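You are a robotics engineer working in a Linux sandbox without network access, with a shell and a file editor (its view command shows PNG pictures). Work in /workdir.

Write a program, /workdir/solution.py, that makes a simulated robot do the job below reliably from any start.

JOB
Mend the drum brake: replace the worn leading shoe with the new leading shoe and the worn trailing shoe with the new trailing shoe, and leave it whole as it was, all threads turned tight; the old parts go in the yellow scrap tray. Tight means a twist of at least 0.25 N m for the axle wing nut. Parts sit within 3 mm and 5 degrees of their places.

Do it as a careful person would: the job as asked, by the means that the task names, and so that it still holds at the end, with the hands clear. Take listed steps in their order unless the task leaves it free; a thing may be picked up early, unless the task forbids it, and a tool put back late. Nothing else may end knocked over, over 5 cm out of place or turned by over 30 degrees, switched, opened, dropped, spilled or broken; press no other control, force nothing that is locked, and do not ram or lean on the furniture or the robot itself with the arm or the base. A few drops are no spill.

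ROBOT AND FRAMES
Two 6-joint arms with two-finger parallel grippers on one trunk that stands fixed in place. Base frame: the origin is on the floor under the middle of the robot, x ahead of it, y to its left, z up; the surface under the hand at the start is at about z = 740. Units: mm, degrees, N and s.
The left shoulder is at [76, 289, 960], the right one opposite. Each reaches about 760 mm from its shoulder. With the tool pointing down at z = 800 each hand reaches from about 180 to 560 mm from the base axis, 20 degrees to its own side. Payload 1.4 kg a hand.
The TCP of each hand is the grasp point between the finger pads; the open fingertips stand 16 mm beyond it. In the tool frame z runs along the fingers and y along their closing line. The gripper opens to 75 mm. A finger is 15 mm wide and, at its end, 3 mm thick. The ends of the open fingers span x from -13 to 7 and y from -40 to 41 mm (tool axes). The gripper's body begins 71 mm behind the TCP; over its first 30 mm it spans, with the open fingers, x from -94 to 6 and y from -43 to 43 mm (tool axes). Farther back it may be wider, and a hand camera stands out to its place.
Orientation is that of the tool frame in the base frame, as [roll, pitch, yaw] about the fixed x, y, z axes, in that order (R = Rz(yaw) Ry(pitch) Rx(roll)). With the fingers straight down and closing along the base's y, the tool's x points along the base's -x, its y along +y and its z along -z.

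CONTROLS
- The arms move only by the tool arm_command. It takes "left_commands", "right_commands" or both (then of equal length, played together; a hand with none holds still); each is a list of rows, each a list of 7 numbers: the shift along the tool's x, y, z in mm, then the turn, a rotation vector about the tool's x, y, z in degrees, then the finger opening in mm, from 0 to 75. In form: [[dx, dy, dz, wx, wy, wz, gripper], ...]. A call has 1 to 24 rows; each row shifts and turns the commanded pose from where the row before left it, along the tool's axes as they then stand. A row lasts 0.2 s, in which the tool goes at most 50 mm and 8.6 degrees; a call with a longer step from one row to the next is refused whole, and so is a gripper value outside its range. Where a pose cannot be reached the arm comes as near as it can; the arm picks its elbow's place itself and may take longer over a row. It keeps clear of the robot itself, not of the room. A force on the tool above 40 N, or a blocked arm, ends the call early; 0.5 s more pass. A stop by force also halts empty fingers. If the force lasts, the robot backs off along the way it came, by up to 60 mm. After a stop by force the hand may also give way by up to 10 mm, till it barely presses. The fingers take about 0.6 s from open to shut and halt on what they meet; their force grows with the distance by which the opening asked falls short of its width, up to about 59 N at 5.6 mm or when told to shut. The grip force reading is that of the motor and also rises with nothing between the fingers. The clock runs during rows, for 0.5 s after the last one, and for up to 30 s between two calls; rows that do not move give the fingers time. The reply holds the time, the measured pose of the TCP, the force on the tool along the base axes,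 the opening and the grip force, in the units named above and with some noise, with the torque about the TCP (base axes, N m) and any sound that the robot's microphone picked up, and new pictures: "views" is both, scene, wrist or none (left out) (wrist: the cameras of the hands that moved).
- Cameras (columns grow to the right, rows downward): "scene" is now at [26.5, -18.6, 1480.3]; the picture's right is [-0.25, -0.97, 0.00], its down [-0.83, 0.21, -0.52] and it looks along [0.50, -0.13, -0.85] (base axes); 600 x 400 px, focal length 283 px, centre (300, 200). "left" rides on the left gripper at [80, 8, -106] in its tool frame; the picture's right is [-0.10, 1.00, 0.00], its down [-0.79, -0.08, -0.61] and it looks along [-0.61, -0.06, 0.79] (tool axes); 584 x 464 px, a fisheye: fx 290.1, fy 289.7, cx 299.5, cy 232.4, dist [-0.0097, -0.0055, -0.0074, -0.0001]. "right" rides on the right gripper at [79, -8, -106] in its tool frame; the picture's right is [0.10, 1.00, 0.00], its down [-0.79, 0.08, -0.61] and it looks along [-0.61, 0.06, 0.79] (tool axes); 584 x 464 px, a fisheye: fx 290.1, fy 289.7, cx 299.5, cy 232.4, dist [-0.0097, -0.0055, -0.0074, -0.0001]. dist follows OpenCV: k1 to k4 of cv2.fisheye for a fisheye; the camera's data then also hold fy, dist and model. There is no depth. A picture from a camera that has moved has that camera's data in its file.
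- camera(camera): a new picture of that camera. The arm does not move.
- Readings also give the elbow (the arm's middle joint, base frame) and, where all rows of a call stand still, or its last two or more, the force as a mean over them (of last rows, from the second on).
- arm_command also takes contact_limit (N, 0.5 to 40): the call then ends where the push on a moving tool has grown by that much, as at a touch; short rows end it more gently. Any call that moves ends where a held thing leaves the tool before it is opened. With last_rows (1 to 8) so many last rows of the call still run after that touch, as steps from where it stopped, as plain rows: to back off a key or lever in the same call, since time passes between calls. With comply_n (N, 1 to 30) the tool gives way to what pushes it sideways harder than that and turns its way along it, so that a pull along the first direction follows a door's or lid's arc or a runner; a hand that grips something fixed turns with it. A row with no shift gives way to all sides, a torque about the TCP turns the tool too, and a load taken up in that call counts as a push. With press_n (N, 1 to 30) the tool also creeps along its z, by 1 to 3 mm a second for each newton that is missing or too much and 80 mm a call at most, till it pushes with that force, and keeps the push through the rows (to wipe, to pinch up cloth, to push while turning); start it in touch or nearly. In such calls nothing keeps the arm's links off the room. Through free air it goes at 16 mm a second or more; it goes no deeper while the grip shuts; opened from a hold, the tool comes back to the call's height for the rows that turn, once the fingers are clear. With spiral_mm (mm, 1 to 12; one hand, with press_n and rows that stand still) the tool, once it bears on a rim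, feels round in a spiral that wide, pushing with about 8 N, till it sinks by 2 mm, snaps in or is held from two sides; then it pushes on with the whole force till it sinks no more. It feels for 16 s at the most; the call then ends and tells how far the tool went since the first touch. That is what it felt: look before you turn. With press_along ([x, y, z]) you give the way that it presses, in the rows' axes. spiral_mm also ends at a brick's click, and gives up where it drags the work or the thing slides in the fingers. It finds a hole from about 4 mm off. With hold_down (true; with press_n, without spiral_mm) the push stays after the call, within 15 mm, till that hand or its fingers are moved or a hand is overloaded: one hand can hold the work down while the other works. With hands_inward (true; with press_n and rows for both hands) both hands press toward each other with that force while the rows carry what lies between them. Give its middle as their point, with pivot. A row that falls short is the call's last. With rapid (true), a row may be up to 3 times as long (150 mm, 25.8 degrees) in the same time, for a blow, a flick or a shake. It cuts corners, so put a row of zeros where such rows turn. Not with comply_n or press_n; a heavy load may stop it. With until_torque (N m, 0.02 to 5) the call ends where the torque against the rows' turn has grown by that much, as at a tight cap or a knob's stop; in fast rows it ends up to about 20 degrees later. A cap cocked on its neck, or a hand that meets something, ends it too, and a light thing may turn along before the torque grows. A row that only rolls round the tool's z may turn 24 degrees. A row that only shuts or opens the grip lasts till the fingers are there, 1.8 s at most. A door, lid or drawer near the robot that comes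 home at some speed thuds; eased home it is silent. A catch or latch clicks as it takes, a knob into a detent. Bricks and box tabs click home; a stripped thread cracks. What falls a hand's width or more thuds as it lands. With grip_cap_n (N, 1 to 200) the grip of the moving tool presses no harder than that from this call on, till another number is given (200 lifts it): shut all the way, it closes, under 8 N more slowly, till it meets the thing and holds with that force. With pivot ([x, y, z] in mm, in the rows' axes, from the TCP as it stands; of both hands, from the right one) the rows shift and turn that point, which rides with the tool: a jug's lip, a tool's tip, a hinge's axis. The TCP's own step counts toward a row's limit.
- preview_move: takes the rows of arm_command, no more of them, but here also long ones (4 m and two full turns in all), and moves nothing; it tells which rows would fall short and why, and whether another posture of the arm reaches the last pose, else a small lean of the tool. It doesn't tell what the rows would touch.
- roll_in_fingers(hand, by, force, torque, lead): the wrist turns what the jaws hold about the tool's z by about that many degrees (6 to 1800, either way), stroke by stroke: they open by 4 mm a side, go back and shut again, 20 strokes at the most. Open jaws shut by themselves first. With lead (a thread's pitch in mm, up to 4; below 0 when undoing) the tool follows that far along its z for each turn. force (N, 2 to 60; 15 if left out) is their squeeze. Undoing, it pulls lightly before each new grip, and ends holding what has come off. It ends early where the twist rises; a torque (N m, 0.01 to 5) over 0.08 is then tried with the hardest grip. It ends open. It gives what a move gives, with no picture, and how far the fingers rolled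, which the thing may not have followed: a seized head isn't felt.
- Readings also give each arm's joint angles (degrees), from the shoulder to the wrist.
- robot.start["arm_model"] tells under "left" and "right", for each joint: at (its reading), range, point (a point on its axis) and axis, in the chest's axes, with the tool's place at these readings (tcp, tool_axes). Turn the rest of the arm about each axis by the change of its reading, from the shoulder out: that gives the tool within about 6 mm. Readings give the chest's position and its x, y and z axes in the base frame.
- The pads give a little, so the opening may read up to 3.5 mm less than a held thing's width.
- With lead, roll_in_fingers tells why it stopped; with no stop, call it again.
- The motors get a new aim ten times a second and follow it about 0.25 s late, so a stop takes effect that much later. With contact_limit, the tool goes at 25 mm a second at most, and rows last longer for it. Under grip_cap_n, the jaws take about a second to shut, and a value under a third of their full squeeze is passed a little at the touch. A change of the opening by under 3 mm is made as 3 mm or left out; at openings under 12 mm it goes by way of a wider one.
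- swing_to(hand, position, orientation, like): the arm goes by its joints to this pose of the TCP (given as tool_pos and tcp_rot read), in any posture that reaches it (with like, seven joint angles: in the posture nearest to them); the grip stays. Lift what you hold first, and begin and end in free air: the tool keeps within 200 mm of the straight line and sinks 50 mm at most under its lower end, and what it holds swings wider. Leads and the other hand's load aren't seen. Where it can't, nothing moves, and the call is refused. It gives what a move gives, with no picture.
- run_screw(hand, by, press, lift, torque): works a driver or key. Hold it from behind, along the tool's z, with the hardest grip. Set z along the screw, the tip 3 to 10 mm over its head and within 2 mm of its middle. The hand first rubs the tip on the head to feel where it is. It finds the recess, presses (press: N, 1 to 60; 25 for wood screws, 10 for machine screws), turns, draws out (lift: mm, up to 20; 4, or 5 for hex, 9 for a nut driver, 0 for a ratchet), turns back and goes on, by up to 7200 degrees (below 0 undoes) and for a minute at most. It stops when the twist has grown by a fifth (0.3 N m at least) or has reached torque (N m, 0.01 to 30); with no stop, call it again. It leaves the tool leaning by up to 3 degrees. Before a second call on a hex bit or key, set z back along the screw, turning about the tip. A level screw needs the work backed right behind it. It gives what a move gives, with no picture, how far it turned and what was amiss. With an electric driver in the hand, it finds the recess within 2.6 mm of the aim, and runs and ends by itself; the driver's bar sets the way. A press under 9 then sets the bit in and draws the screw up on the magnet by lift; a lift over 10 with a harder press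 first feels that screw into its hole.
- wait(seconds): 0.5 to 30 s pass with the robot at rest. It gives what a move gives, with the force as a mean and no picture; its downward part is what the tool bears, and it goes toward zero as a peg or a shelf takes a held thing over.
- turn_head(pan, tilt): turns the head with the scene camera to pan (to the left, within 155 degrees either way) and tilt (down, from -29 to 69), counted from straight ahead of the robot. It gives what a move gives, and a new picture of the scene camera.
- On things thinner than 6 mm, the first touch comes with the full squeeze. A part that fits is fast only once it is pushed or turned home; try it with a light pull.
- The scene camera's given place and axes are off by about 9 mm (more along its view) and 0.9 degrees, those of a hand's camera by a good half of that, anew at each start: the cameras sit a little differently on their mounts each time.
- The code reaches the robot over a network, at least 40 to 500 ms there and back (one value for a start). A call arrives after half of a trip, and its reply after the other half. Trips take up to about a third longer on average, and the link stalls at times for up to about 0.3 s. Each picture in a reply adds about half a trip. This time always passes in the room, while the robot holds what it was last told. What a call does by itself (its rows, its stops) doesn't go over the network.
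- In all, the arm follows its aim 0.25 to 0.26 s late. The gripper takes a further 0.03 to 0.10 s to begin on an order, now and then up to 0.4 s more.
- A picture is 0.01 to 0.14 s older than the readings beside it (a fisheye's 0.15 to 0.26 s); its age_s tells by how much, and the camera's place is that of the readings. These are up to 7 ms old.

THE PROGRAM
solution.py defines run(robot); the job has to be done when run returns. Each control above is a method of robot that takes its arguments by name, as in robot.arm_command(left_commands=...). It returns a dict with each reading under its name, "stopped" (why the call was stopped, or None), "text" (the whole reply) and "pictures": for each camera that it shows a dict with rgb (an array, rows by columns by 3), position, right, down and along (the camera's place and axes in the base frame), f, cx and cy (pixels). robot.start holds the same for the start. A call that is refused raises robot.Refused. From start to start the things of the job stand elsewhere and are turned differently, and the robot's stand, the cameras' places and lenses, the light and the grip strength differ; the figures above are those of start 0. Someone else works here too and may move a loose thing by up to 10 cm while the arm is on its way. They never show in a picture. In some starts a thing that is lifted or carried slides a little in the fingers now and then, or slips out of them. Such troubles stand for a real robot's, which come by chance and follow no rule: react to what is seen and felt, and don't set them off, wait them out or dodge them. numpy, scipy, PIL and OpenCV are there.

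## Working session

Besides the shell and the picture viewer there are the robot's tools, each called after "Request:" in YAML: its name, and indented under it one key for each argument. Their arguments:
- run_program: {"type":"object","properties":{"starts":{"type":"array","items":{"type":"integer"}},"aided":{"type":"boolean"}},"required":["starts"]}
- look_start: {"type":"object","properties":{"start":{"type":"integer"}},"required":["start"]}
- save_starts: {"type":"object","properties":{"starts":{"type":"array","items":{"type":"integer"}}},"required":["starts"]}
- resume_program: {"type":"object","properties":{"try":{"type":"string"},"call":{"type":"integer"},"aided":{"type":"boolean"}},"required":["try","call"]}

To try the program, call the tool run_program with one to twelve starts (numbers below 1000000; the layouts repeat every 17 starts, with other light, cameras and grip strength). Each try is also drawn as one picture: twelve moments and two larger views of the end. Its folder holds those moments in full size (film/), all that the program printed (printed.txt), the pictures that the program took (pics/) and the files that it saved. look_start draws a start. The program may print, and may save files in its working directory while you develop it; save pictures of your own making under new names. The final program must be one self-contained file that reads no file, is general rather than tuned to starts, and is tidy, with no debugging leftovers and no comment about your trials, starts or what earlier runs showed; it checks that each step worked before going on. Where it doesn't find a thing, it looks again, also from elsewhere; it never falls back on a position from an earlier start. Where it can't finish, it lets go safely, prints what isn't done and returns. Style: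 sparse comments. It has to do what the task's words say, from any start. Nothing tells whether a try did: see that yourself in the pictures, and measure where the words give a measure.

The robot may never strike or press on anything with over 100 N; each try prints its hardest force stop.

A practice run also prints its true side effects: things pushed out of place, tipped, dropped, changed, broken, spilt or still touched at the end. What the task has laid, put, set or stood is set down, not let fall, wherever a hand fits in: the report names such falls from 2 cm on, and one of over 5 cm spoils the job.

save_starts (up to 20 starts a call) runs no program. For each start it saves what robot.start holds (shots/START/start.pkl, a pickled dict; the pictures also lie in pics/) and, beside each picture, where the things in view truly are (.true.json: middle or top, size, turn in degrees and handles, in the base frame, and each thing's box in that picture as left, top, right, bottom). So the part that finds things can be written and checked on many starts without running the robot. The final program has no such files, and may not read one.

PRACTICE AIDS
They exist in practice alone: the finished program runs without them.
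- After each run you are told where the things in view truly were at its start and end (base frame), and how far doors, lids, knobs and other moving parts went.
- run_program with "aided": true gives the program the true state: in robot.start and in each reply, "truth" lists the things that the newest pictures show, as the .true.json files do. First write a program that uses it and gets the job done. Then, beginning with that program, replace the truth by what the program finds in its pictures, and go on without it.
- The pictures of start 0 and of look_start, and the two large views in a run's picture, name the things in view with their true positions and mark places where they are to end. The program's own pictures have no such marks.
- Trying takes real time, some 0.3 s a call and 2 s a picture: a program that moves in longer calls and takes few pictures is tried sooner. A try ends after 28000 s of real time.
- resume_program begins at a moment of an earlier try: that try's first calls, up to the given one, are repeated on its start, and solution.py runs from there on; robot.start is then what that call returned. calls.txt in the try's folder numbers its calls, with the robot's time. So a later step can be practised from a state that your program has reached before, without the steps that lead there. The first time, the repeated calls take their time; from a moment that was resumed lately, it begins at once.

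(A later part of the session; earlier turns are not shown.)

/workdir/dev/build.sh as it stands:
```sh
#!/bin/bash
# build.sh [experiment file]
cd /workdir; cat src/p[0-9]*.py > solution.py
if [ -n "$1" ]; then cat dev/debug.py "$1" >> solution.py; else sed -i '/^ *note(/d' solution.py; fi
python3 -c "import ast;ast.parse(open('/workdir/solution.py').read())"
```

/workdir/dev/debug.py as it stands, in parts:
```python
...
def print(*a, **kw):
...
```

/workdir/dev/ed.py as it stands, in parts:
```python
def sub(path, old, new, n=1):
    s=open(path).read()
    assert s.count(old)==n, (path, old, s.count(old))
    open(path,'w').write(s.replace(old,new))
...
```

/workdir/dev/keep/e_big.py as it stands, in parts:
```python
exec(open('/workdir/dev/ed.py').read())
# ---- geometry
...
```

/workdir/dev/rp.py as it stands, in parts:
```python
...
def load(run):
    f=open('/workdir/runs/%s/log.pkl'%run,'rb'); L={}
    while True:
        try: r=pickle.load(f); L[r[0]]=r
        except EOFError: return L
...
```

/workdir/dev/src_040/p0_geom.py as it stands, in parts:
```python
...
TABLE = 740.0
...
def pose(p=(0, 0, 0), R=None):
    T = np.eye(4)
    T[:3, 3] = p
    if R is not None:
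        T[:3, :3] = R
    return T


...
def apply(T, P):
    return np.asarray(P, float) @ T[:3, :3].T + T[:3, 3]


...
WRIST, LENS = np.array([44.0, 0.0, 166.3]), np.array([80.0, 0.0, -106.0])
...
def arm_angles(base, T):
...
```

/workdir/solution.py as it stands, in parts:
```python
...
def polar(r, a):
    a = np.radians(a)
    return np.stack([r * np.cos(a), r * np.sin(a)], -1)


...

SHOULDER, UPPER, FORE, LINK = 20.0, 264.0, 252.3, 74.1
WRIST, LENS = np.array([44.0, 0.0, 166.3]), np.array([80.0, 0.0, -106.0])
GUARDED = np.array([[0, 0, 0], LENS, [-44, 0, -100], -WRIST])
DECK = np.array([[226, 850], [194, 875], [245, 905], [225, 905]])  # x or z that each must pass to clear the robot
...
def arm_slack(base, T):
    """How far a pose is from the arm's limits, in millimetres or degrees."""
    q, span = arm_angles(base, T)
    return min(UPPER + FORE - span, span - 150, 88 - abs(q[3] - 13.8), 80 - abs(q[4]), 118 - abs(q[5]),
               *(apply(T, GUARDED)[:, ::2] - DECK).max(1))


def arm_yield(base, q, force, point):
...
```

View /tmp/o.png

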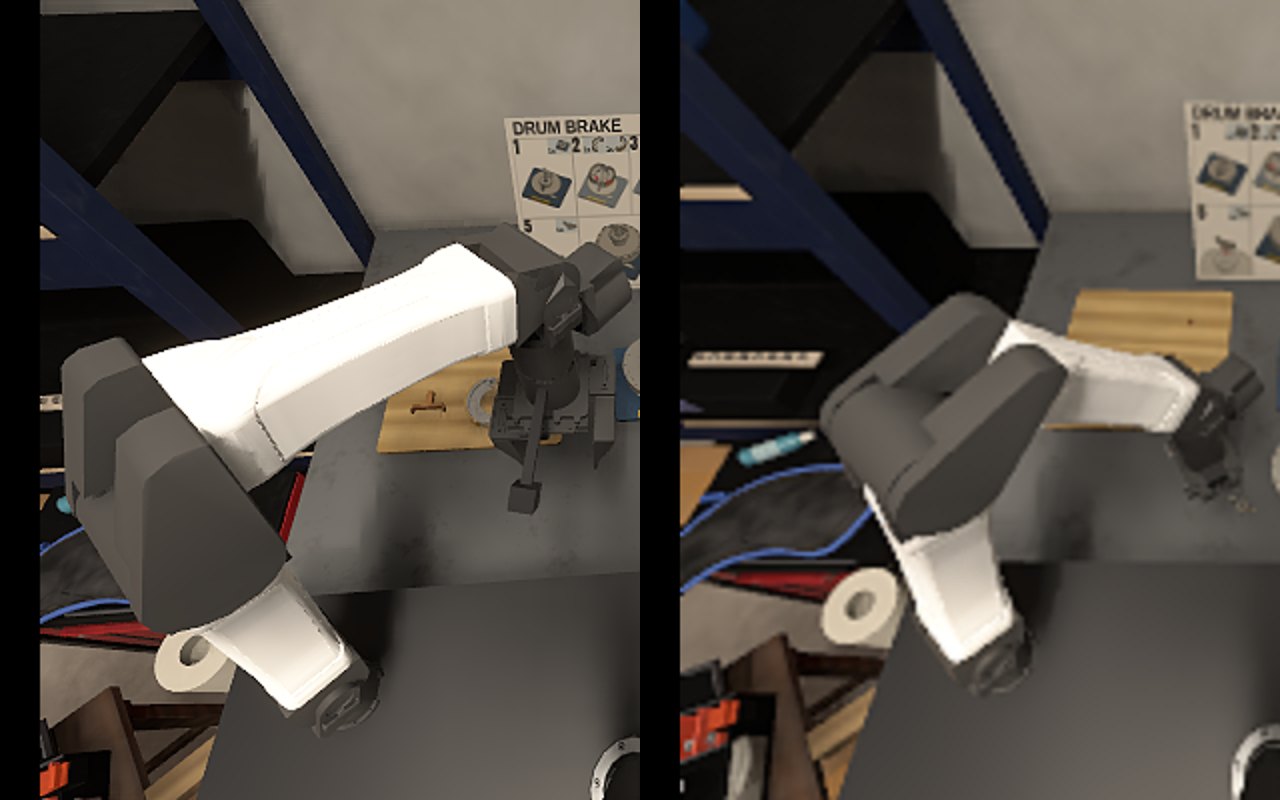

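```bash
cd /workdir && cat > /tmp/c.py <<'E'
import pickle, numpy as np, glob, sys
exec(open('src/p0_geom.py').read())
for d in sorted(glob.glob('runs/03[4-9]*/log.pkl')+glob.glob('runs/04*/log.pkl')):
    f=open(d,'rb'); out=[]
    while True:
        try: n,name,kw,rep=pickle.load(f)
        except EOFError: break
        for s,sg in (('left',1),('right',-1)):
            if s+'_tool_pos' in rep:
                base=np.array([60,300*sg,960.])
                T=pose(rep[s+'_tool_pos'],Rotation.from_euler('xyz',rep[s+'_tcp_rot'],degrees=True).as_matrix())
                q=arm_angles(base,T)[0]
                w=apply(T,-WRIST)
                link=q[1:4].sum()
                out.append([w[2]+100*np.sin(np.radians(link))-TABLE,w[2],link,q[3],q[4],n])
    out=np.array(out)
    print(d.split('/')[1], out[out[:,0].argmin()].round().astype(int).tolist(), ' maxbend', out[out[:,3].argmax()].round().astype(int).tolist())
E
python3 /tmp/c.py
```

```text
034_start400 [204, 931, 173, 35, -1, 226]  maxbend [395, 1126, 175, 94, -1, 15]
034_start401 [200, 929, 174, 35, 0, 227]  maxbend [390, 1122, 176, 92, -1, 14]
034_start402 [212, 934, 170, 32, -1, 227]  maxbend [402, 1122, 169, 92, 1, 7]
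034_start403 [208, 933, 171, 39, -2, 222]  maxbend [409, 1127, 167, 91, 0, 12]
034_start404 [215, 942, 173, 54, -18, 288]  maxbend [438, 1178, 180, 98, 0, 1]
034_start405 [210, 941, 175, 81, 1, 272]  maxbend [415, 1129, 165, 94, 0, 5]
034_start406 [213, 934, 170, 34, -3, 237]  maxbend [407, 1128, 169, 93, 0, 5]
034_start407 [192, 929, 178, 61, 2, 244]  maxbend [383, 1119, 178, 92, 2, 15]
034_start408 [209, 932, 171, 36, -1, 231]  maxbend [405, 1124, 168, 93, 0, 4]
034_start409 [199, 930, 175, 42, 1, 228]  maxbend [411, 1126, 166, 92, 0, 11]
034_start410 [212, 935, 170, 50, 1, 235]  maxbend [431, 1171, 180, 97, 0, 1]
034_start411 [214, 935, 169, 31, 0, 228]  maxbend [442, 1181, 180, 97, 0, 1]
035_start311 [140, 907, 195, 54, -5, 193]  maxbend [337, 1065, 173, 95, -1, 234]
035_start313 [187, 930, 182, 42, 1, 203]  maxbend [451, 1190, 180, 100, 0, 1]
035_start315 [203, 932, 173, 37, -2, 232]  maxbend [338, 1067, 174, 96, 0, 344]
035_start316 [184, 926, 181, 50, 3, 468]  maxbend [336, 1063, 172, 93, 0, 425]
035_start317 [212, 935, 170, 32, -2, 230]  maxbend [449, 1189, 180, 100, 0, 1]
035_start318 [210, 935, 171, 36, -1, 442]  maxbend [438, 1178, 180, 97, 0, 1]
035_start319 [212, 942, 174, 57, -20, 294]  maxbend [416, 1127, 163, 90, 0, 4]
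035_start320 [196, 927, 175, 40, -17, 483]  maxbend [416, 1155, 179, 94, 0, 1]
035_start321 [21, 837, 230, 83, 34, 802]  maxbend [182, 989, 222, 97, 37, 797]
035_start322 [194, 929, 177, 39, 3, 503]  maxbend [324, 1058, 177, 99, -1, 281]
037_start311 [66, 854, 208, 63, -42, 847]  maxbend [338, 1067, 174, 98, -1, 444]
037_start313 [188, 932, 182, 51, -2, 193]  maxbend [451, 1190, 180, 100, 0, 1]
037_start315 [91, 885, 213, 87, 10, 716]  maxbend [334, 1066, 176, 97, 0, 358]
037_start316 [97, 868, 198, 61, 31, 446]  maxbend [344, 1072, 173, 96, -1, 639]
037_start317 [211, 952, 181, 68, 14, 331]  maxbend [449, 1189, 180, 100, 0, 1]
037_start320 [144, 878, 176, 20, 37, 701]  maxbend [416, 1155, 179, 94, 0, 1]
039_start501 [191, 928, 178, 40, 0, 234]  maxbend [389, 1124, 178, 93, 0, 14]
039_start507 [217, 935, 167, 34, 0, 233]  maxbend [410, 1129, 168, 94, 0, 11]
040_start317 [48, 834, 208, 96, 58, 676]  maxbend [449, 1189, 180, 100, 0, 1]
040_start323 [54, 847, 212, 71, 49, 735]  maxbend [401, 1131, 175, 92, -2, 14]
040_start324 [161, 909, 184, 37, 13, 304]  maxbend [433, 1173, 180, 96, 0, 1]
040_start325 [133, 906, 199, 87, 21, 612]  maxbend [271, 1026, 189, 98, 28, 729]
040_start326 [238, 939, 157, 26, 2, 174]  maxbend [406, 1128, 170, 95, 0, 5]
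040_start327 [204, 931, 173, 38, 2, 226]  maxbend [409, 1126, 167, 94, 2, 568]
040_start328 [224, 933, 162, 17, -2, 175]  maxbend [358, 1086, 173, 95, 0, 209]
040_start329 [208, 932, 171, 33, -3, 233]  maxbend [340, 1067, 172, 93, -3, 315]
042_start325 [99, 845, 184, 43, 73, 589]  maxbend [343, 1085, 181, 96, 0, 518]
044_start326 [19, 836, 231, 80, 74, 485]  maxbend [307, 1075, 196, 96, 42, 477]
```

```bash
cd /workdir && cat dev/ed.py && python3 - <<'E'
exec(open('/workdir/dev/ed.py').read())
sub(G, '''    q, span = arm_angles(base, T)
    return min(UPPER + FORE - span, span - 150, 88 - abs(q[3] - 13.8), 80 - abs(q[4]), 118 - abs(q[5]),
               *(apply(T, GUARDED)[:, ::2] - DECK).max(1))
''', '''    q, span = arm_angles(base, T)
    housing = apply(T, -WRIST)[2] + polar(HOUSING, q[1:4].sum())[1]
    return min(UPPER + FORE - span, span - 150, 88 - abs(q[3] - 13.8), 80 - abs(q[4]), 118 - abs(q[5]),
               housing - TABLE - 35, *(apply(T, GUARDED)[:, ::2] - DECK).max(1))
''')
sub(G, '''SHOULDER, UPPER, FORE, LINK = 20.0, 264.0, 252.3, 74.1
''', '''SHOULDER, UPPER, FORE, LINK = 20.0, 264.0, 252.3, 74.1
HOUSING = 100.0  # how far the wrist's housing stands out, square to the link
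''')
E
cp -r src dev/src_045 && dev/build.sh && python3 dev/lint.py; wc solution.py; grep -n "note" solution.py | head
```

```text
def sub(path, old, new, n=1):
    s=open(path).read()
    assert s.count(old)==n, (path, old, s.count(old))
    open(path,'w').write(s.replace(old,new))
def cut(path, a, b, new):
    s=open(path).read()
    i=s.index(a); j=s.index(b,i)
    open(path,'w').write(s[:i]+new+s[j:])
G,S,M,V,R,T=['/workdir/src/'+f for f in ('p0_geom.py','p1_shape.py','p2_models.py','p3_vision.py','p4_robot.py','p5_task.py')]
D='/workdir/dev/debug.py'
unused globals ['run']
unused local frame pinches
unused local width pinches
unused local depth pinches
unused local force arm_yield
unused local at arm_yield
unused local z0 prism
unused local z1 prism
unused local width hand_points
unused local kind contrast
unused local kind __init__
unused local M variants
unused local depths variants
unused local middle propped_fit
unused local point viewpoint
unused local ray viewpoint
unused local force follow
unused local new genexpr
unused local margin rearrange
unused local lean arc
unused attrs set()
long lines [] lines 1737
['    def note(self, reply):']
 1737 10081 81233 solution.py
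813:        self.note(robot.start)
820:    def note(self, reply):
877:            reply = self.note(self.robot.arm_command(**{self.side + '_commands': rows[i:i + 24]}, **options))
939:        self.note(self.robot.wait(seconds=pause))
```

Request:
run_program:
  starts: [600,601,602,603,604,605,606,607,608,609,610,611]

```text
start 600: the program ran to its end; ended at 1564 s after 677 calls; force stops 0; side effects: none; picture: runs/045_start600/film.png
truly, at the start (base frame, mm): brake back plate middle [492.0, 64.0, 798.0], turned -85.0 degrees; new leading shoe middle [479.0, 266.0, 758.0], turned -90.0 degrees; new trailing shoe middle [479.0, 349.0, 758.0], turned 90.0 degrees; brake drum middle [492.0, 64.0, 807.0], turned -85.0 degrees; axle wing nut middle [492.0, 64.0, 849.0], turned -85.0 degrees; tray top [536.0, -204.0, 744.0], turned -78.0 degrees; brake parts board middle [549.0, 362.0, 749.0], turned -90.0 degrees; yellow scrap tray middle [536.0, -204.0, 757.0], turned -78.0 degrees
truly, at the end (base frame, mm): brake back plate middle [492.0, 64.0, 798.0], turned -85.0 degrees; brake drum middle [492.0, 65.0, 807.0], turned -85.0 degrees; axle wing nut middle [372.0, 346.0, 748.0], turned -33.0 degrees; worn leading shoe middle [541.0, -247.0, 753.0], turned -77.0 degrees; worn trailing shoe middle [527.0, -166.0, 753.0], turned 102.0 degrees; tray top [536.0, -204.0, 744.0], turned -78.0 degrees; brake parts board middle [549.0, 362.0, 749.0], turned -90.0 degrees; yellow scrap tray middle [536.0, -204.0, 757.0], turned -78.0 degrees
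Stopped: the nut cannot be picked up. Not done: put on the nut; tighten the nut; take the hands away.

start 601: the program ran to its end; ended at 1335 s after 676 calls; force stops 0; side effects: none; picture: runs/045_start601/film.png
truly, at the start (base frame, mm): brake back plate middle [503.0, 36.0, 798.0], turned -94.0 degrees; new leading shoe middle [475.0, 246.0, 758.0], turned -90.0 degrees; new trailing shoe middle [475.0, 328.0, 758.0], turned 90.0 degrees; brake drum middle [503.0, 36.0, 807.0], turned -94.0 degrees; axle wing nut middle [503.0, 36.0, 849.0], turned -94.0 degrees; tray top [475.0, -240.0, 744.0], turned -102.0 degrees; brake parts board middle [545.0, 342.0, 749.0], turned -90.0 degrees; yellow scrap tray middle [475.0, -240.0, 757.0], turned -102.0 degrees
truly, at the end (base frame, mm): brake back plate middle [503.0, 36.0, 798.0], turned -94.0 degrees; brake drum middle [503.0, 36.0, 807.0], turned -94.0 degrees; axle wing nut middle [503.0, 36.0, 849.0], turned -20.0 degrees; worn leading shoe middle [463.0, -281.0, 753.0], turned -101.0 degrees; worn trailing shoe middle [484.0, -201.0, 753.0], turned 79.0 degrees; tray top [475.0, -240.0, 744.0], turned -102.0 degrees; yellow scrap tray middle [475.0, -240.0, 757.0], turned -102.0 degrees; brake parts board middle [545.0, 342.0, 749.0], turned -90.0 degrees
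Both shoes are changed, and the nut is tight.

start 602: the program ran to its end; ended at 1309 s after 657 calls; force stops 0; side effects: none; picture: runs/045_start602/film.png
truly, at the start (base frame, mm): brake back plate middle [512.0, -91.0, 798.0], turned -103.0 degrees; new leading shoe middle [482.0, 114.0, 758.0], turned -89.0 degrees; new trailing shoe middle [480.0, 196.0, 758.0], turned 91.0 degrees; brake drum middle [512.0, -91.0, 807.0], turned -103.0 degrees; axle wing nut middle [512.0, -91.0, 849.0], turned -103.0 degrees; tray top [487.0, -315.0, 744.0], turned -91.0 degrees; yellow scrap tray middle [487.0, -315.0, 757.0], turned -91.0 degrees; brake parts board middle [550.0, 211.0, 749.0], turned -89.0 degrees
truly, at the end (base frame, mm): brake back plate middle [512.0, -91.0, 798.0], turned -103.0 degrees; new leading shoe middle [505.0, -117.0, 785.0], turned -103.0 degrees; new trailing shoe middle [518.0, -65.0, 785.0], turned 76.0 degrees; red horseshoe spring middle [515.0, -91.0, 785.0], turned -103.0 degrees; brake drum middle [511.0, -91.0, 807.0], turned -103.0 degrees; axle wing nut middle [512.0, -91.0, 849.0], turned 38.0 degrees; worn leading shoe middle [481.0, -358.0, 753.0], turned -90.0 degrees; worn trailing shoe middle [484.0, -278.0, 753.0], turned 90.0 degrees; tray top [487.0, -315.0, 744.0], turned -91.0 degrees; yellow scrap tray middle [487.0, -315.0, 757.0], turned -91.0 degrees; brake parts board middle [550.0, 211.0, 749.0], turned -89.0 degrees
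Both shoes are changed, and the nut is tight.

start 603: the program ran to its end; ended at 1322 s after 660 calls; force stops 0; side effects: none; picture: runs/045_start603/film.png
truly, at the start (base frame, mm): brake back plate middle [485.0, 77.0, 798.0], turned -90.0 degrees; new leading shoe middle [381.0, 373.0, 755.0], turned -4.0 degrees; new trailing shoe middle [475.0, 328.0, 758.0], turned 90.0 degrees; brake drum middle [485.0, 77.0, 807.0], turned -90.0 degrees; axle wing nut middle [485.0, 77.0, 849.0], turned -90.0 degrees; tray top [435.0, -164.0, 744.0], turned -107.0 degrees; yellow scrap tray middle [435.0, -164.0, 757.0], turned -107.0 degrees; brake parts board middle [545.0, 342.0, 749.0], turned -90.0 degrees
truly, at the end (base frame, mm): brake back plate middle [485.0, 77.0, 798.0], turned -90.0 degrees; brake drum middle [485.0, 77.0, 807.0], turned -91.0 degrees; axle wing nut middle [485.0, 77.0, 849.0], turned -16.0 degrees; worn leading shoe middle [418.0, -205.0, 753.0], turned -106.0 degrees; worn trailing shoe middle [443.0, -127.0, 753.0], turned 73.0 degrees; tray top [435.0, -164.0, 744.0], turned -107.0 degrees; yellow scrap tray middle [435.0, -164.0, 757.0], turned -107.0 degrees; brake parts board middle [545.0, 342.0, 749.0], turned -90.0 degrees
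Both shoes are changed, and the nut is tight.

start 604: the program ran to its end; ended at 1437 s after 668 calls; force stops 0; side effects: none; picture: runs/045_start604/film.png
truly, at the start (base frame, mm): brake back plate middle [514.0, 13.0, 798.0], turned -88.0 degrees; new leading shoe middle [475.0, 196.0, 758.0], turned -90.0 degrees; new trailing shoe middle [475.0, 278.0, 758.0], turned 90.0 degrees; brake drum middle [514.0, 13.0, 807.0], turned -88.0 degrees; axle wing nut middle [514.0, 13.0, 849.0], turned -88.0 degrees; tray top [542.0, -283.0, 744.0], turned -66.0 degrees; yellow scrap tray middle [542.0, -283.0, 757.0], turned -66.0 degrees; brake parts board middle [545.0, 292.0, 749.0], turned -90.0 degrees
truly, at the end (base frame, mm): brake back plate middle [514.0, 13.0, 798.0], turned -88.0 degrees; brake drum middle [514.0, 13.0, 807.0], turned -88.0 degrees; axle wing nut middle [514.0, 13.0, 849.0], turned -19.0 degrees; worn leading shoe middle [559.0, -324.0, 753.0], turned -66.0 degrees; worn trailing shoe middle [524.0, -248.0, 753.0], turned 114.0 degrees; tray top [542.0, -283.0, 744.0], turned -66.0 degrees; yellow scrap tray middle [542.0, -283.0, 757.0], turned -66.0 degrees; brake parts board middle [545.0, 292.0, 749.0], turned -90.0 degrees
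Both shoes are changed, and the nut is tight.

start 605: the program ran to its end; ended at 1227 s after 639 calls; force stops 0; side effects: none; picture: runs/045_start605/film.png
truly, at the start (base frame, mm): brake back plate middle [502.0, 67.0, 798.0], turned -86.0 degrees; new leading shoe middle [475.0, 246.0, 758.0], turned -90.0 degrees; new trailing shoe middle [475.0, 328.0, 758.0], turned 90.0 degrees; brake drum middle [502.0, 67.0, 807.0], turned -86.0 degrees; axle wing nut middle [502.0, 67.0, 849.0], turned -86.0 degrees; tray top [491.0, -244.0, 744.0], turned -81.0 degrees; yellow scrap tray middle [491.0, -244.0, 757.0], turned -81.0 degrees; brake parts board middle [545.0, 342.0, 749.0], turned -90.0 degrees
truly, at the end (base frame, mm): brake back plate middle [502.0, 67.0, 798.0], turned -86.0 degrees; brake drum middle [502.0, 67.0, 807.0], turned -87.0 degrees; axle wing nut middle [502.0, 67.0, 849.0], turned -14.0 degrees; worn leading shoe middle [499.0, -282.0, 753.0], turned -81.0 degrees; worn trailing shoe middle [485.0, -205.0, 753.0], turned 99.0 degrees; tray top [491.0, -244.0, 744.0], turned -81.0 degrees; yellow scrap tray middle [491.0, -244.0, 757.0], turned -81.0 degrees; brake parts board middle [545.0, 342.0, 749.0], turned -90.0 degrees
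Both shoes are changed, and the nut is tight.

start 606: the program ran to its end; ended at 1480 s after 683 calls; force stops 0; side effects: none; picture: runs/045_start606/film.png
truly, at the start (base frame, mm): brake back plate middle [520.0, 93.0, 798.0], turned -84.0 degrees; new leading shoe middle [475.0, 296.0, 758.0], turned -90.0 degrees; new trailing shoe middle [475.0, 378.0, 758.0], turned 90.0 degrees; brake drum middle [520.0, 93.0, 807.0], turned -84.0 degrees; axle wing nut middle [520.0, 93.0, 849.0], turned -84.0 degrees; tray top [525.0, -167.0, 744.0], turned -52.0 degrees; brake parts board middle [545.0, 392.0, 749.0], turned -90.0 degrees; yellow scrap tray middle [525.0, -167.0, 757.0], turned -52.0 degrees
truly, at the end (base frame, mm): brake back plate middle [520.0, 93.0, 798.0], turned -84.0 degrees; brake drum middle [520.0, 93.0, 807.0], turned -84.0 degrees; axle wing nut middle [520.0, 93.0, 849.0], turned -12.0 degrees; worn leading shoe middle [548.0, -202.0, 753.0], turned -52.0 degrees; worn trailing shoe middle [501.0, -136.0, 753.0], turned 128.0 degrees; tray top [525.0, -167.0, 744.0], turned -52.0 degrees; brake parts board middle [545.0, 392.0, 749.0], turned -90.0 degrees; yellow scrap tray middle [525.0, -167.0, 757.0], turned -52.0 degrees
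Both shoes are changed, and the nut is tight.

start 607: the program ran to its end; ended at 1440 s after 715 calls; force stops 0; side effects: none; picture: runs/045_start607/film.png
truly, at the start (base frame, mm): brake back plate middle [508.0, 35.0, 798.0], turned -81.0 degrees; new leading shoe middle [480.0, 259.0, 758.0], turned -91.0 degrees; new trailing shoe middle [481.0, 342.0, 758.0], turned 89.0 degrees; brake drum middle [508.0, 35.0, 807.0], turned -81.0 degrees; axle wing nut middle [508.0, 35.0, 849.0], turned -81.0 degrees; tray top [468.0, -204.0, 744.0], turned -115.0 degrees; yellow scrap tray middle [468.0, -204.0, 757.0], turned -115.0 degrees; brake parts board middle [551.0, 355.0, 749.0], turned -91.0 degrees
truly, at the end (base frame, mm): brake back plate middle [508.0, 35.0, 798.0], turned -81.0 degrees; brake drum middle [508.0, 34.0, 807.0], turned -81.0 degrees; axle wing nut middle [508.0, 35.0, 849.0], turned -18.0 degrees; worn leading shoe middle [448.0, -239.0, 753.0], turned -114.0 degrees; worn trailing shoe middle [482.0, -168.0, 753.0], turned 65.0 degrees; tray top [468.0, -204.0, 744.0], turned -115.0 degrees; yellow scrap tray middle [468.0, -204.0, 757.0], turned -115.0 degrees; brake parts board middle [551.0, 355.0, 749.0], turned -91.0 degrees
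Both shoes are changed, and the nut is tight.

start 608: the program ran to its end; ended at 1318 s after 672 calls; force stops 0; side effects: none; picture: runs/045_start608/film.png
truly, at the start (base frame, mm): brake back plate middle [512.0, 18.0, 798.0], turned -95.0 degrees; new leading shoe middle [475.0, 196.0, 758.0], turned -90.0 degrees; new trailing shoe middle [475.0, 278.0, 758.0], turned 90.0 degrees; brake drum middle [512.0, 18.0, 807.0], turned -95.0 degrees; axle wing nut middle [512.0, 18.0, 849.0], turned -95.0 degrees; tray top [467.0, -282.0, 744.0], turned -59.0 degrees; yellow scrap tray middle [467.0, -282.0, 757.0], turned -59.0 degrees; brake parts board middle [545.0, 292.0, 749.0], turned -90.0 degrees
truly, at the end (base frame, mm): brake back plate middle [512.0, 18.0, 798.0], turned -95.0 degrees; brake drum middle [512.0, 18.0, 807.0], turned -95.0 degrees; axle wing nut middle [512.0, 18.0, 849.0], turned -18.0 degrees; worn leading shoe middle [485.0, -316.0, 753.0], turned -59.0 degrees; worn trailing shoe middle [447.0, -247.0, 753.0], turned 121.0 degrees; tray top [467.0, -282.0, 744.0], turned -59.0 degrees; yellow scrap tray middle [467.0, -282.0, 757.0], turned -59.0 degrees; brake parts board middle [545.0, 292.0, 749.0], turned -90.0 degrees
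Both shoes are changed, and the nut is tight.

start 609: the program ran to its end; ended at 1226 s after 660 calls; force stops 0; side effects: none; picture: runs/045_start609/film.png
truly, at the start (base frame, mm): brake back plate middle [485.0, 27.0, 798.0], turned -90.0 degrees; new leading shoe middle [475.0, 196.0, 758.0], turned -90.0 degrees; new trailing shoe middle [475.0, 278.0, 758.0], turned 90.0 degrees; brake drum middle [485.0, 27.0, 807.0], turned -90.0 degrees; axle wing nut middle [485.0, 27.0, 849.0], turned -90.0 degrees; tray top [444.0, -267.0, 744.0], turned -120.0 degrees; yellow scrap tray middle [444.0, -267.0, 757.0], turned -120.0 degrees; brake parts board middle [545.0, 292.0, 749.0], turned -90.0 degrees
truly, at the end (base frame, mm): brake back plate middle [485.0, 27.0, 798.0], turned -90.0 degrees; brake drum middle [485.0, 27.0, 807.0], turned -90.0 degrees; axle wing nut middle [485.0, 27.0, 849.0], turned -21.0 degrees; worn leading shoe middle [417.0, -306.0, 753.0], turned -118.0 degrees; worn trailing shoe middle [461.0, -232.0, 753.0], turned 60.0 degrees; tray top [444.0, -267.0, 744.0], turned -120.0 degrees; yellow scrap tray middle [444.0, -267.0, 757.0], turned -120.0 degrees; brake parts board middle [545.0, 292.0, 749.0], turned -90.0 degrees
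Both shoes are changed, and the nut is tight.

start 610: the program ran to its end; ended at 1510 s after 818 calls; force stops 0; side effects: none; picture: runs/045_start610/film.png
truly, at the start (base frame, mm): brake back plate middle [495.0, -56.0, 798.0], turned -86.0 degrees; new leading shoe middle [475.0, 146.0, 758.0], turned -90.0 degrees; new trailing shoe middle [475.0, 228.0, 758.0], turned 90.0 degrees; brake drum middle [495.0, -56.0, 807.0], turned -86.0 degrees; axle wing nut middle [495.0, -56.0, 849.0], turned -86.0 degrees; tray top [481.0, -296.0, 744.0], turned -78.0 degrees; yellow scrap tray middle [481.0, -296.0, 757.0], turned -78.0 degrees; brake parts board middle [545.0, 242.0, 749.0], turned -90.0 degrees
truly, at the end (base frame, mm): brake back plate middle [495.0, -56.0, 798.0], turned -86.0 degrees; new leading shoe middle [497.0, -83.0, 785.0], turned -85.0 degrees; new trailing shoe middle [493.0, -29.0, 785.0], turned 93.0 degrees; red horseshoe spring middle [499.0, -56.0, 785.0], turned -86.0 degrees; brake drum middle [495.0, -56.0, 807.0], turned -84.0 degrees; axle wing nut middle [495.0, -56.0, 849.0], turned 42.0 degrees; worn leading shoe middle [487.0, -335.0, 753.0], turned -77.0 degrees; worn trailing shoe middle [471.0, -257.0, 753.0], turned 103.0 degrees; tray top [481.0, -296.0, 744.0], turned -78.0 degrees; yellow scrap tray middle [481.0, -296.0, 757.0], turned -78.0 degrees; brake parts board middle [545.0, 242.0, 749.0], turned -90.0 degrees
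Both shoes are changed, and the nut is tight.

start 611: the program ran to its end; ended at 1289 s after 685 calls; force stops 0; side effects: none; picture: runs/045_start611/film.png
truly, at the start (base frame, mm): brake back plate middle [524.0, 70.0, 798.0], turned -86.0 degrees; new leading shoe middle [475.0, 246.0, 758.0], turned -90.0 degrees; new trailing shoe middle [475.0, 328.0, 758.0], turned 90.0 degrees; brake drum middle [524.0, 70.0, 807.0], turned -86.0 degrees; axle wing nut middle [524.0, 70.0, 849.0], turned -86.0 degrees; tray top [487.0, -157.0, 744.0], turned -101.0 degrees; yellow scrap tray middle [487.0, -157.0, 757.0], turned -101.0 degrees; brake parts board middle [545.0, 342.0, 749.0], turned -90.0 degrees
truly, at the end (base frame, mm): brake back plate middle [524.0, 70.0, 798.0], turned -86.0 degrees; brake drum middle [524.0, 70.0, 807.0], turned -86.0 degrees; axle wing nut middle [524.0, 70.0, 849.0], turned -13.0 degrees; worn leading shoe middle [476.0, -199.0, 753.0], turned -101.0 degrees; worn trailing shoe middle [493.0, -119.0, 753.0], turned 79.0 degrees; tray top [487.0, -157.0, 744.0], turned -101.0 degrees; brake parts board middle [545.0, 342.0, 749.0], turned -90.0 degrees; yellow scrap tray middle [487.0, -157.0, 757.0], turned -101.0 degrees
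Both shoes are changed, and the nut is tight.
```

```bash
cd /workdir && cp solution.py dev/final_045.py && cat dev/rec.py | head -40; cat dev/sheet.py; python3 dev/rec.py 045_start600 045_start603 045_start607 045_start610 2>&1 | tail -30; ls runs/045_start600/pics | tail -70 | grep png | tr '\n' ' '
```

```text
"""rec.py RUN...: times at which a recovery or a search began, judged from calls.txt"""
import sys
for run in sys.argv[1:]:
    C=[l.split() for l in open('/workdir/runs/%s/calls.txt'%run)]; t=[float(c[1]) for c in C]
    print(run,len(C),'pics',sum(c[3]=='camera' for c in C),[(i+1,round(t[i]),round(t[i]-t[i-1],1),C[i-1][3][:3]) for i in range(32,len(C)) if C[i][3]=='wait' and t[i]-t[i-1]>1.85])
"""sheet.py RUN t0 t1 [cols] [scale]: the program's pictures between two robot times"""
import sys,glob,os,cv2,numpy as np
run,t0,t1=sys.argv[1],float(sys.argv[2]),float(sys.argv[3]); cols=int(sys.argv[4]) if len(sys.argv)>4 else 6; sc=float(sys.argv[5]) if len(sys.argv)>5 else 0.45
calls=[l.split() for l in open('/workdir/runs/%s/calls.txt'%run)]
shots=[(int(c[0]),float(c[1])) for c in calls if c[3] in('camera','turn_head')]
files=sorted((f for f in glob.glob('/workdir/runs/%s/pics/*.png'%run) if not os.path.basename(f).startswith('000')),key=lambda f:int(os.path.basename(f).split('_')[0]))
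ims=[]
for (c,t),f in zip(shots,files):
    if t0<=t<=t1:
        im=cv2.resize(cv2.imread(f),(int(584*sc),int(464*sc)),interpolation=cv2.INTER_AREA)[::-1,::-1].copy()
        cv2.putText(im,'%d %.0fs %s'%(c,t,f[-9:-4].strip('_')),(3,14),0,0.45,(0,255,255),1); ims.append(im)
while len(ims)%cols: ims.append(np.zeros_like(ims[0]))
cv2.imwrite('/tmp/o.png',np.vstack([np.hstack(ims[i:i+cols]) for i in range(0,len(ims),cols)])); print(len(ims))
045_start600 677 pics 141 [(479, 902, 2.2, 'arm'), (496, 968, 10.4, 'cam'), (506, 1001, 9.1, 'cam'), (516, 1034, 9.6, 'cam'), (526, 1065, 9.4, 'cam'), (536, 1098, 9.0, 'cam'), (546, 1132, 10.3, 'cam'), (556, 1164, 9.3, 'cam'), (566, 1198, 9.5, 'cam'), (576, 1231, 9.8, 'cam'), (586, 1265, 11.2, 'cam'), (596, 1298, 10.4, 'cam'), (606, 1330, 9.2, 'cam'), (616, 1364, 10.2, 'cam'), (626, 1397, 10.3, 'cam'), (636, 1430, 9.9, 'cam'), (646, 1463, 9.5, 'cam'), (656, 1495, 9.3, 'cam'), (666, 1528, 9.7, 'cam')]
045_start603 660 pics 100 []
045_start607 715 pics 115 [(396, 770, 2.2, 'arm'), (506, 967, 2.6, 'cam')]
045_start610 818 pics 142 [(437, 777, 8.8, 'cam'), (460, 809, 2.1, 'arm'), (496, 871, 2.3, 'cam'), (530, 921, 2.1, 'arm'), (567, 986, 2.1, 'arm')]
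616_left.png 621_left.png 623_left.png 627_left.png 631_left.png 633_left.png 637_left.png 642_left.png 644_left.png 648_left.png 652_left.png 654_left.png 658_left.png 663_left.png 665_left.png 669_left.png 673_left.png 675_left.png 679_left.png 683_left.png 686_left.png 690_left.png 694_left.png 696_left.png 700_left.png 704_left.png 707_left.png 711_left.png 715_left.png 717_left.png 721_left.png 725_left.png 727_left.png 731_left.png 736_left.png 
```

View /workdir/runs/045_start600/film.png

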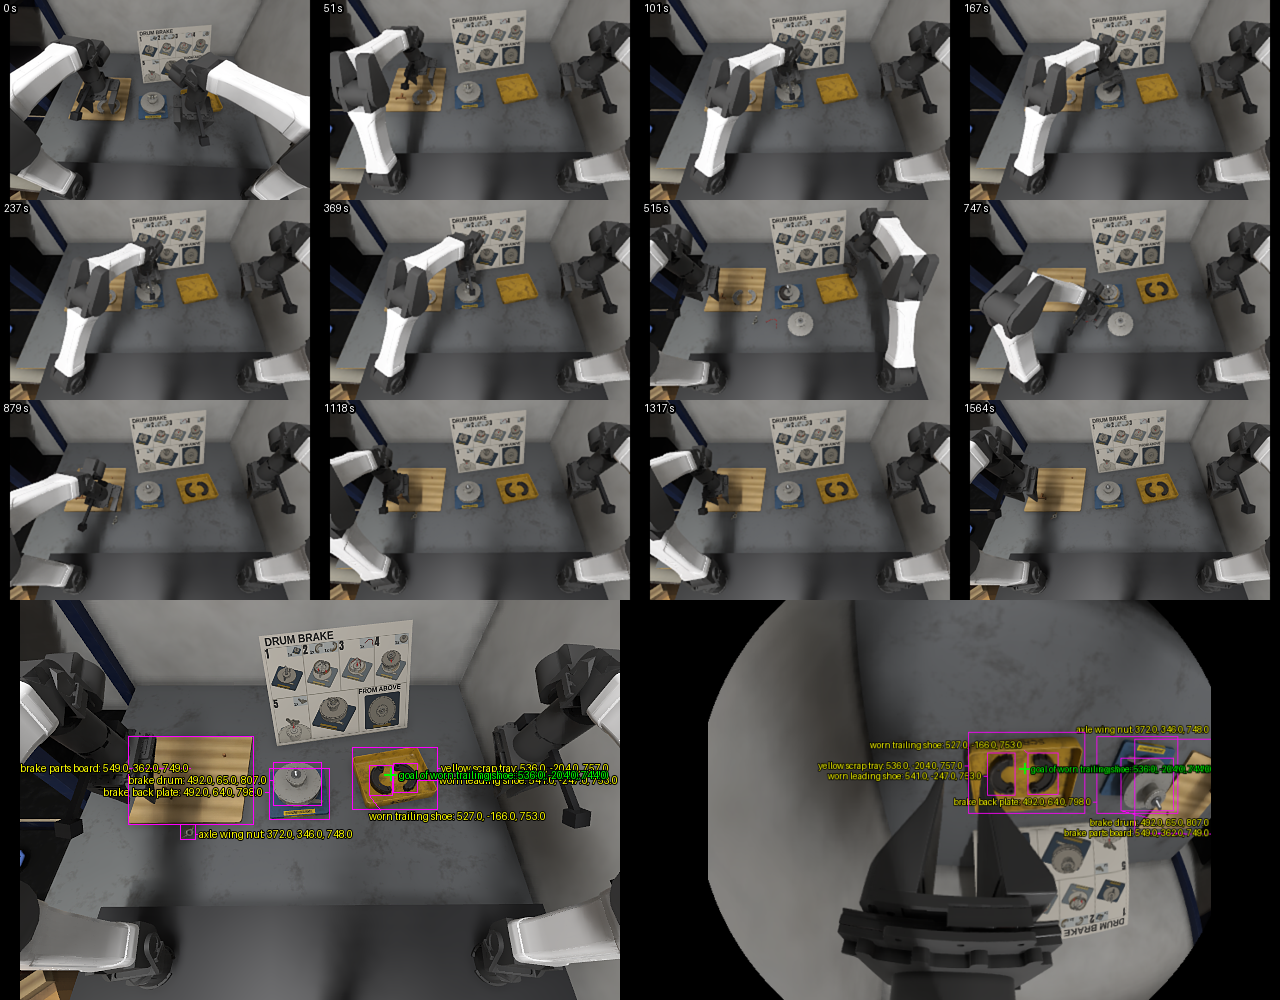

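```bash
cd /workdir && python3 dev/sheet.py 045_start600 860 1010 4 0.55; sed -n 455,500p runs/045_start600/calls.txt | tr '\n' ';'
```

```text
16
455 864.3 s arm_command;456 865.8 s arm_command;457 867.0 s wait;458 867.2 s camera;459 869.3 s arm_command;460 871.2 s arm_command;461 874.0 s arm_command;462 875.2 s wait;463 875.4 s camera;464 878.8 s arm_command;465 879.9 s arm_command;466 881.1 s wait;467 881.4 s camera;468 884.2 s arm_command;469 885.4 s wait;470 885.6 s camera;471 888.1 s arm_command;472 889.6 s arm_command;473 892.4 s arm_command;474 893.5 s arm_command;475 896.4 s arm_command;476 897.6 s wait;477 897.8 s camera;478 899.9 s arm_command;479 902.1 s wait;480 902.4 s camera;481 903.6 s arm_command;482 905.6 s arm_command;483 906.8 s wait;484 907.0 s camera;485 925.0 s arm_command;486 927.3 s arm_command;487 928.5 s wait;488 928.8 s camera;489 938.6 s arm_command;490 939.9 s wait;491 940.1 s camera;492 954.0 s arm_command;493 956.3 s arm_command;494 957.5 s wait;495 957.7 s camera;496 968.1 s wait;497 968.3 s camera;498 969.5 s arm_command;499 972.0 s arm_command;500 973.2 s wait;
```

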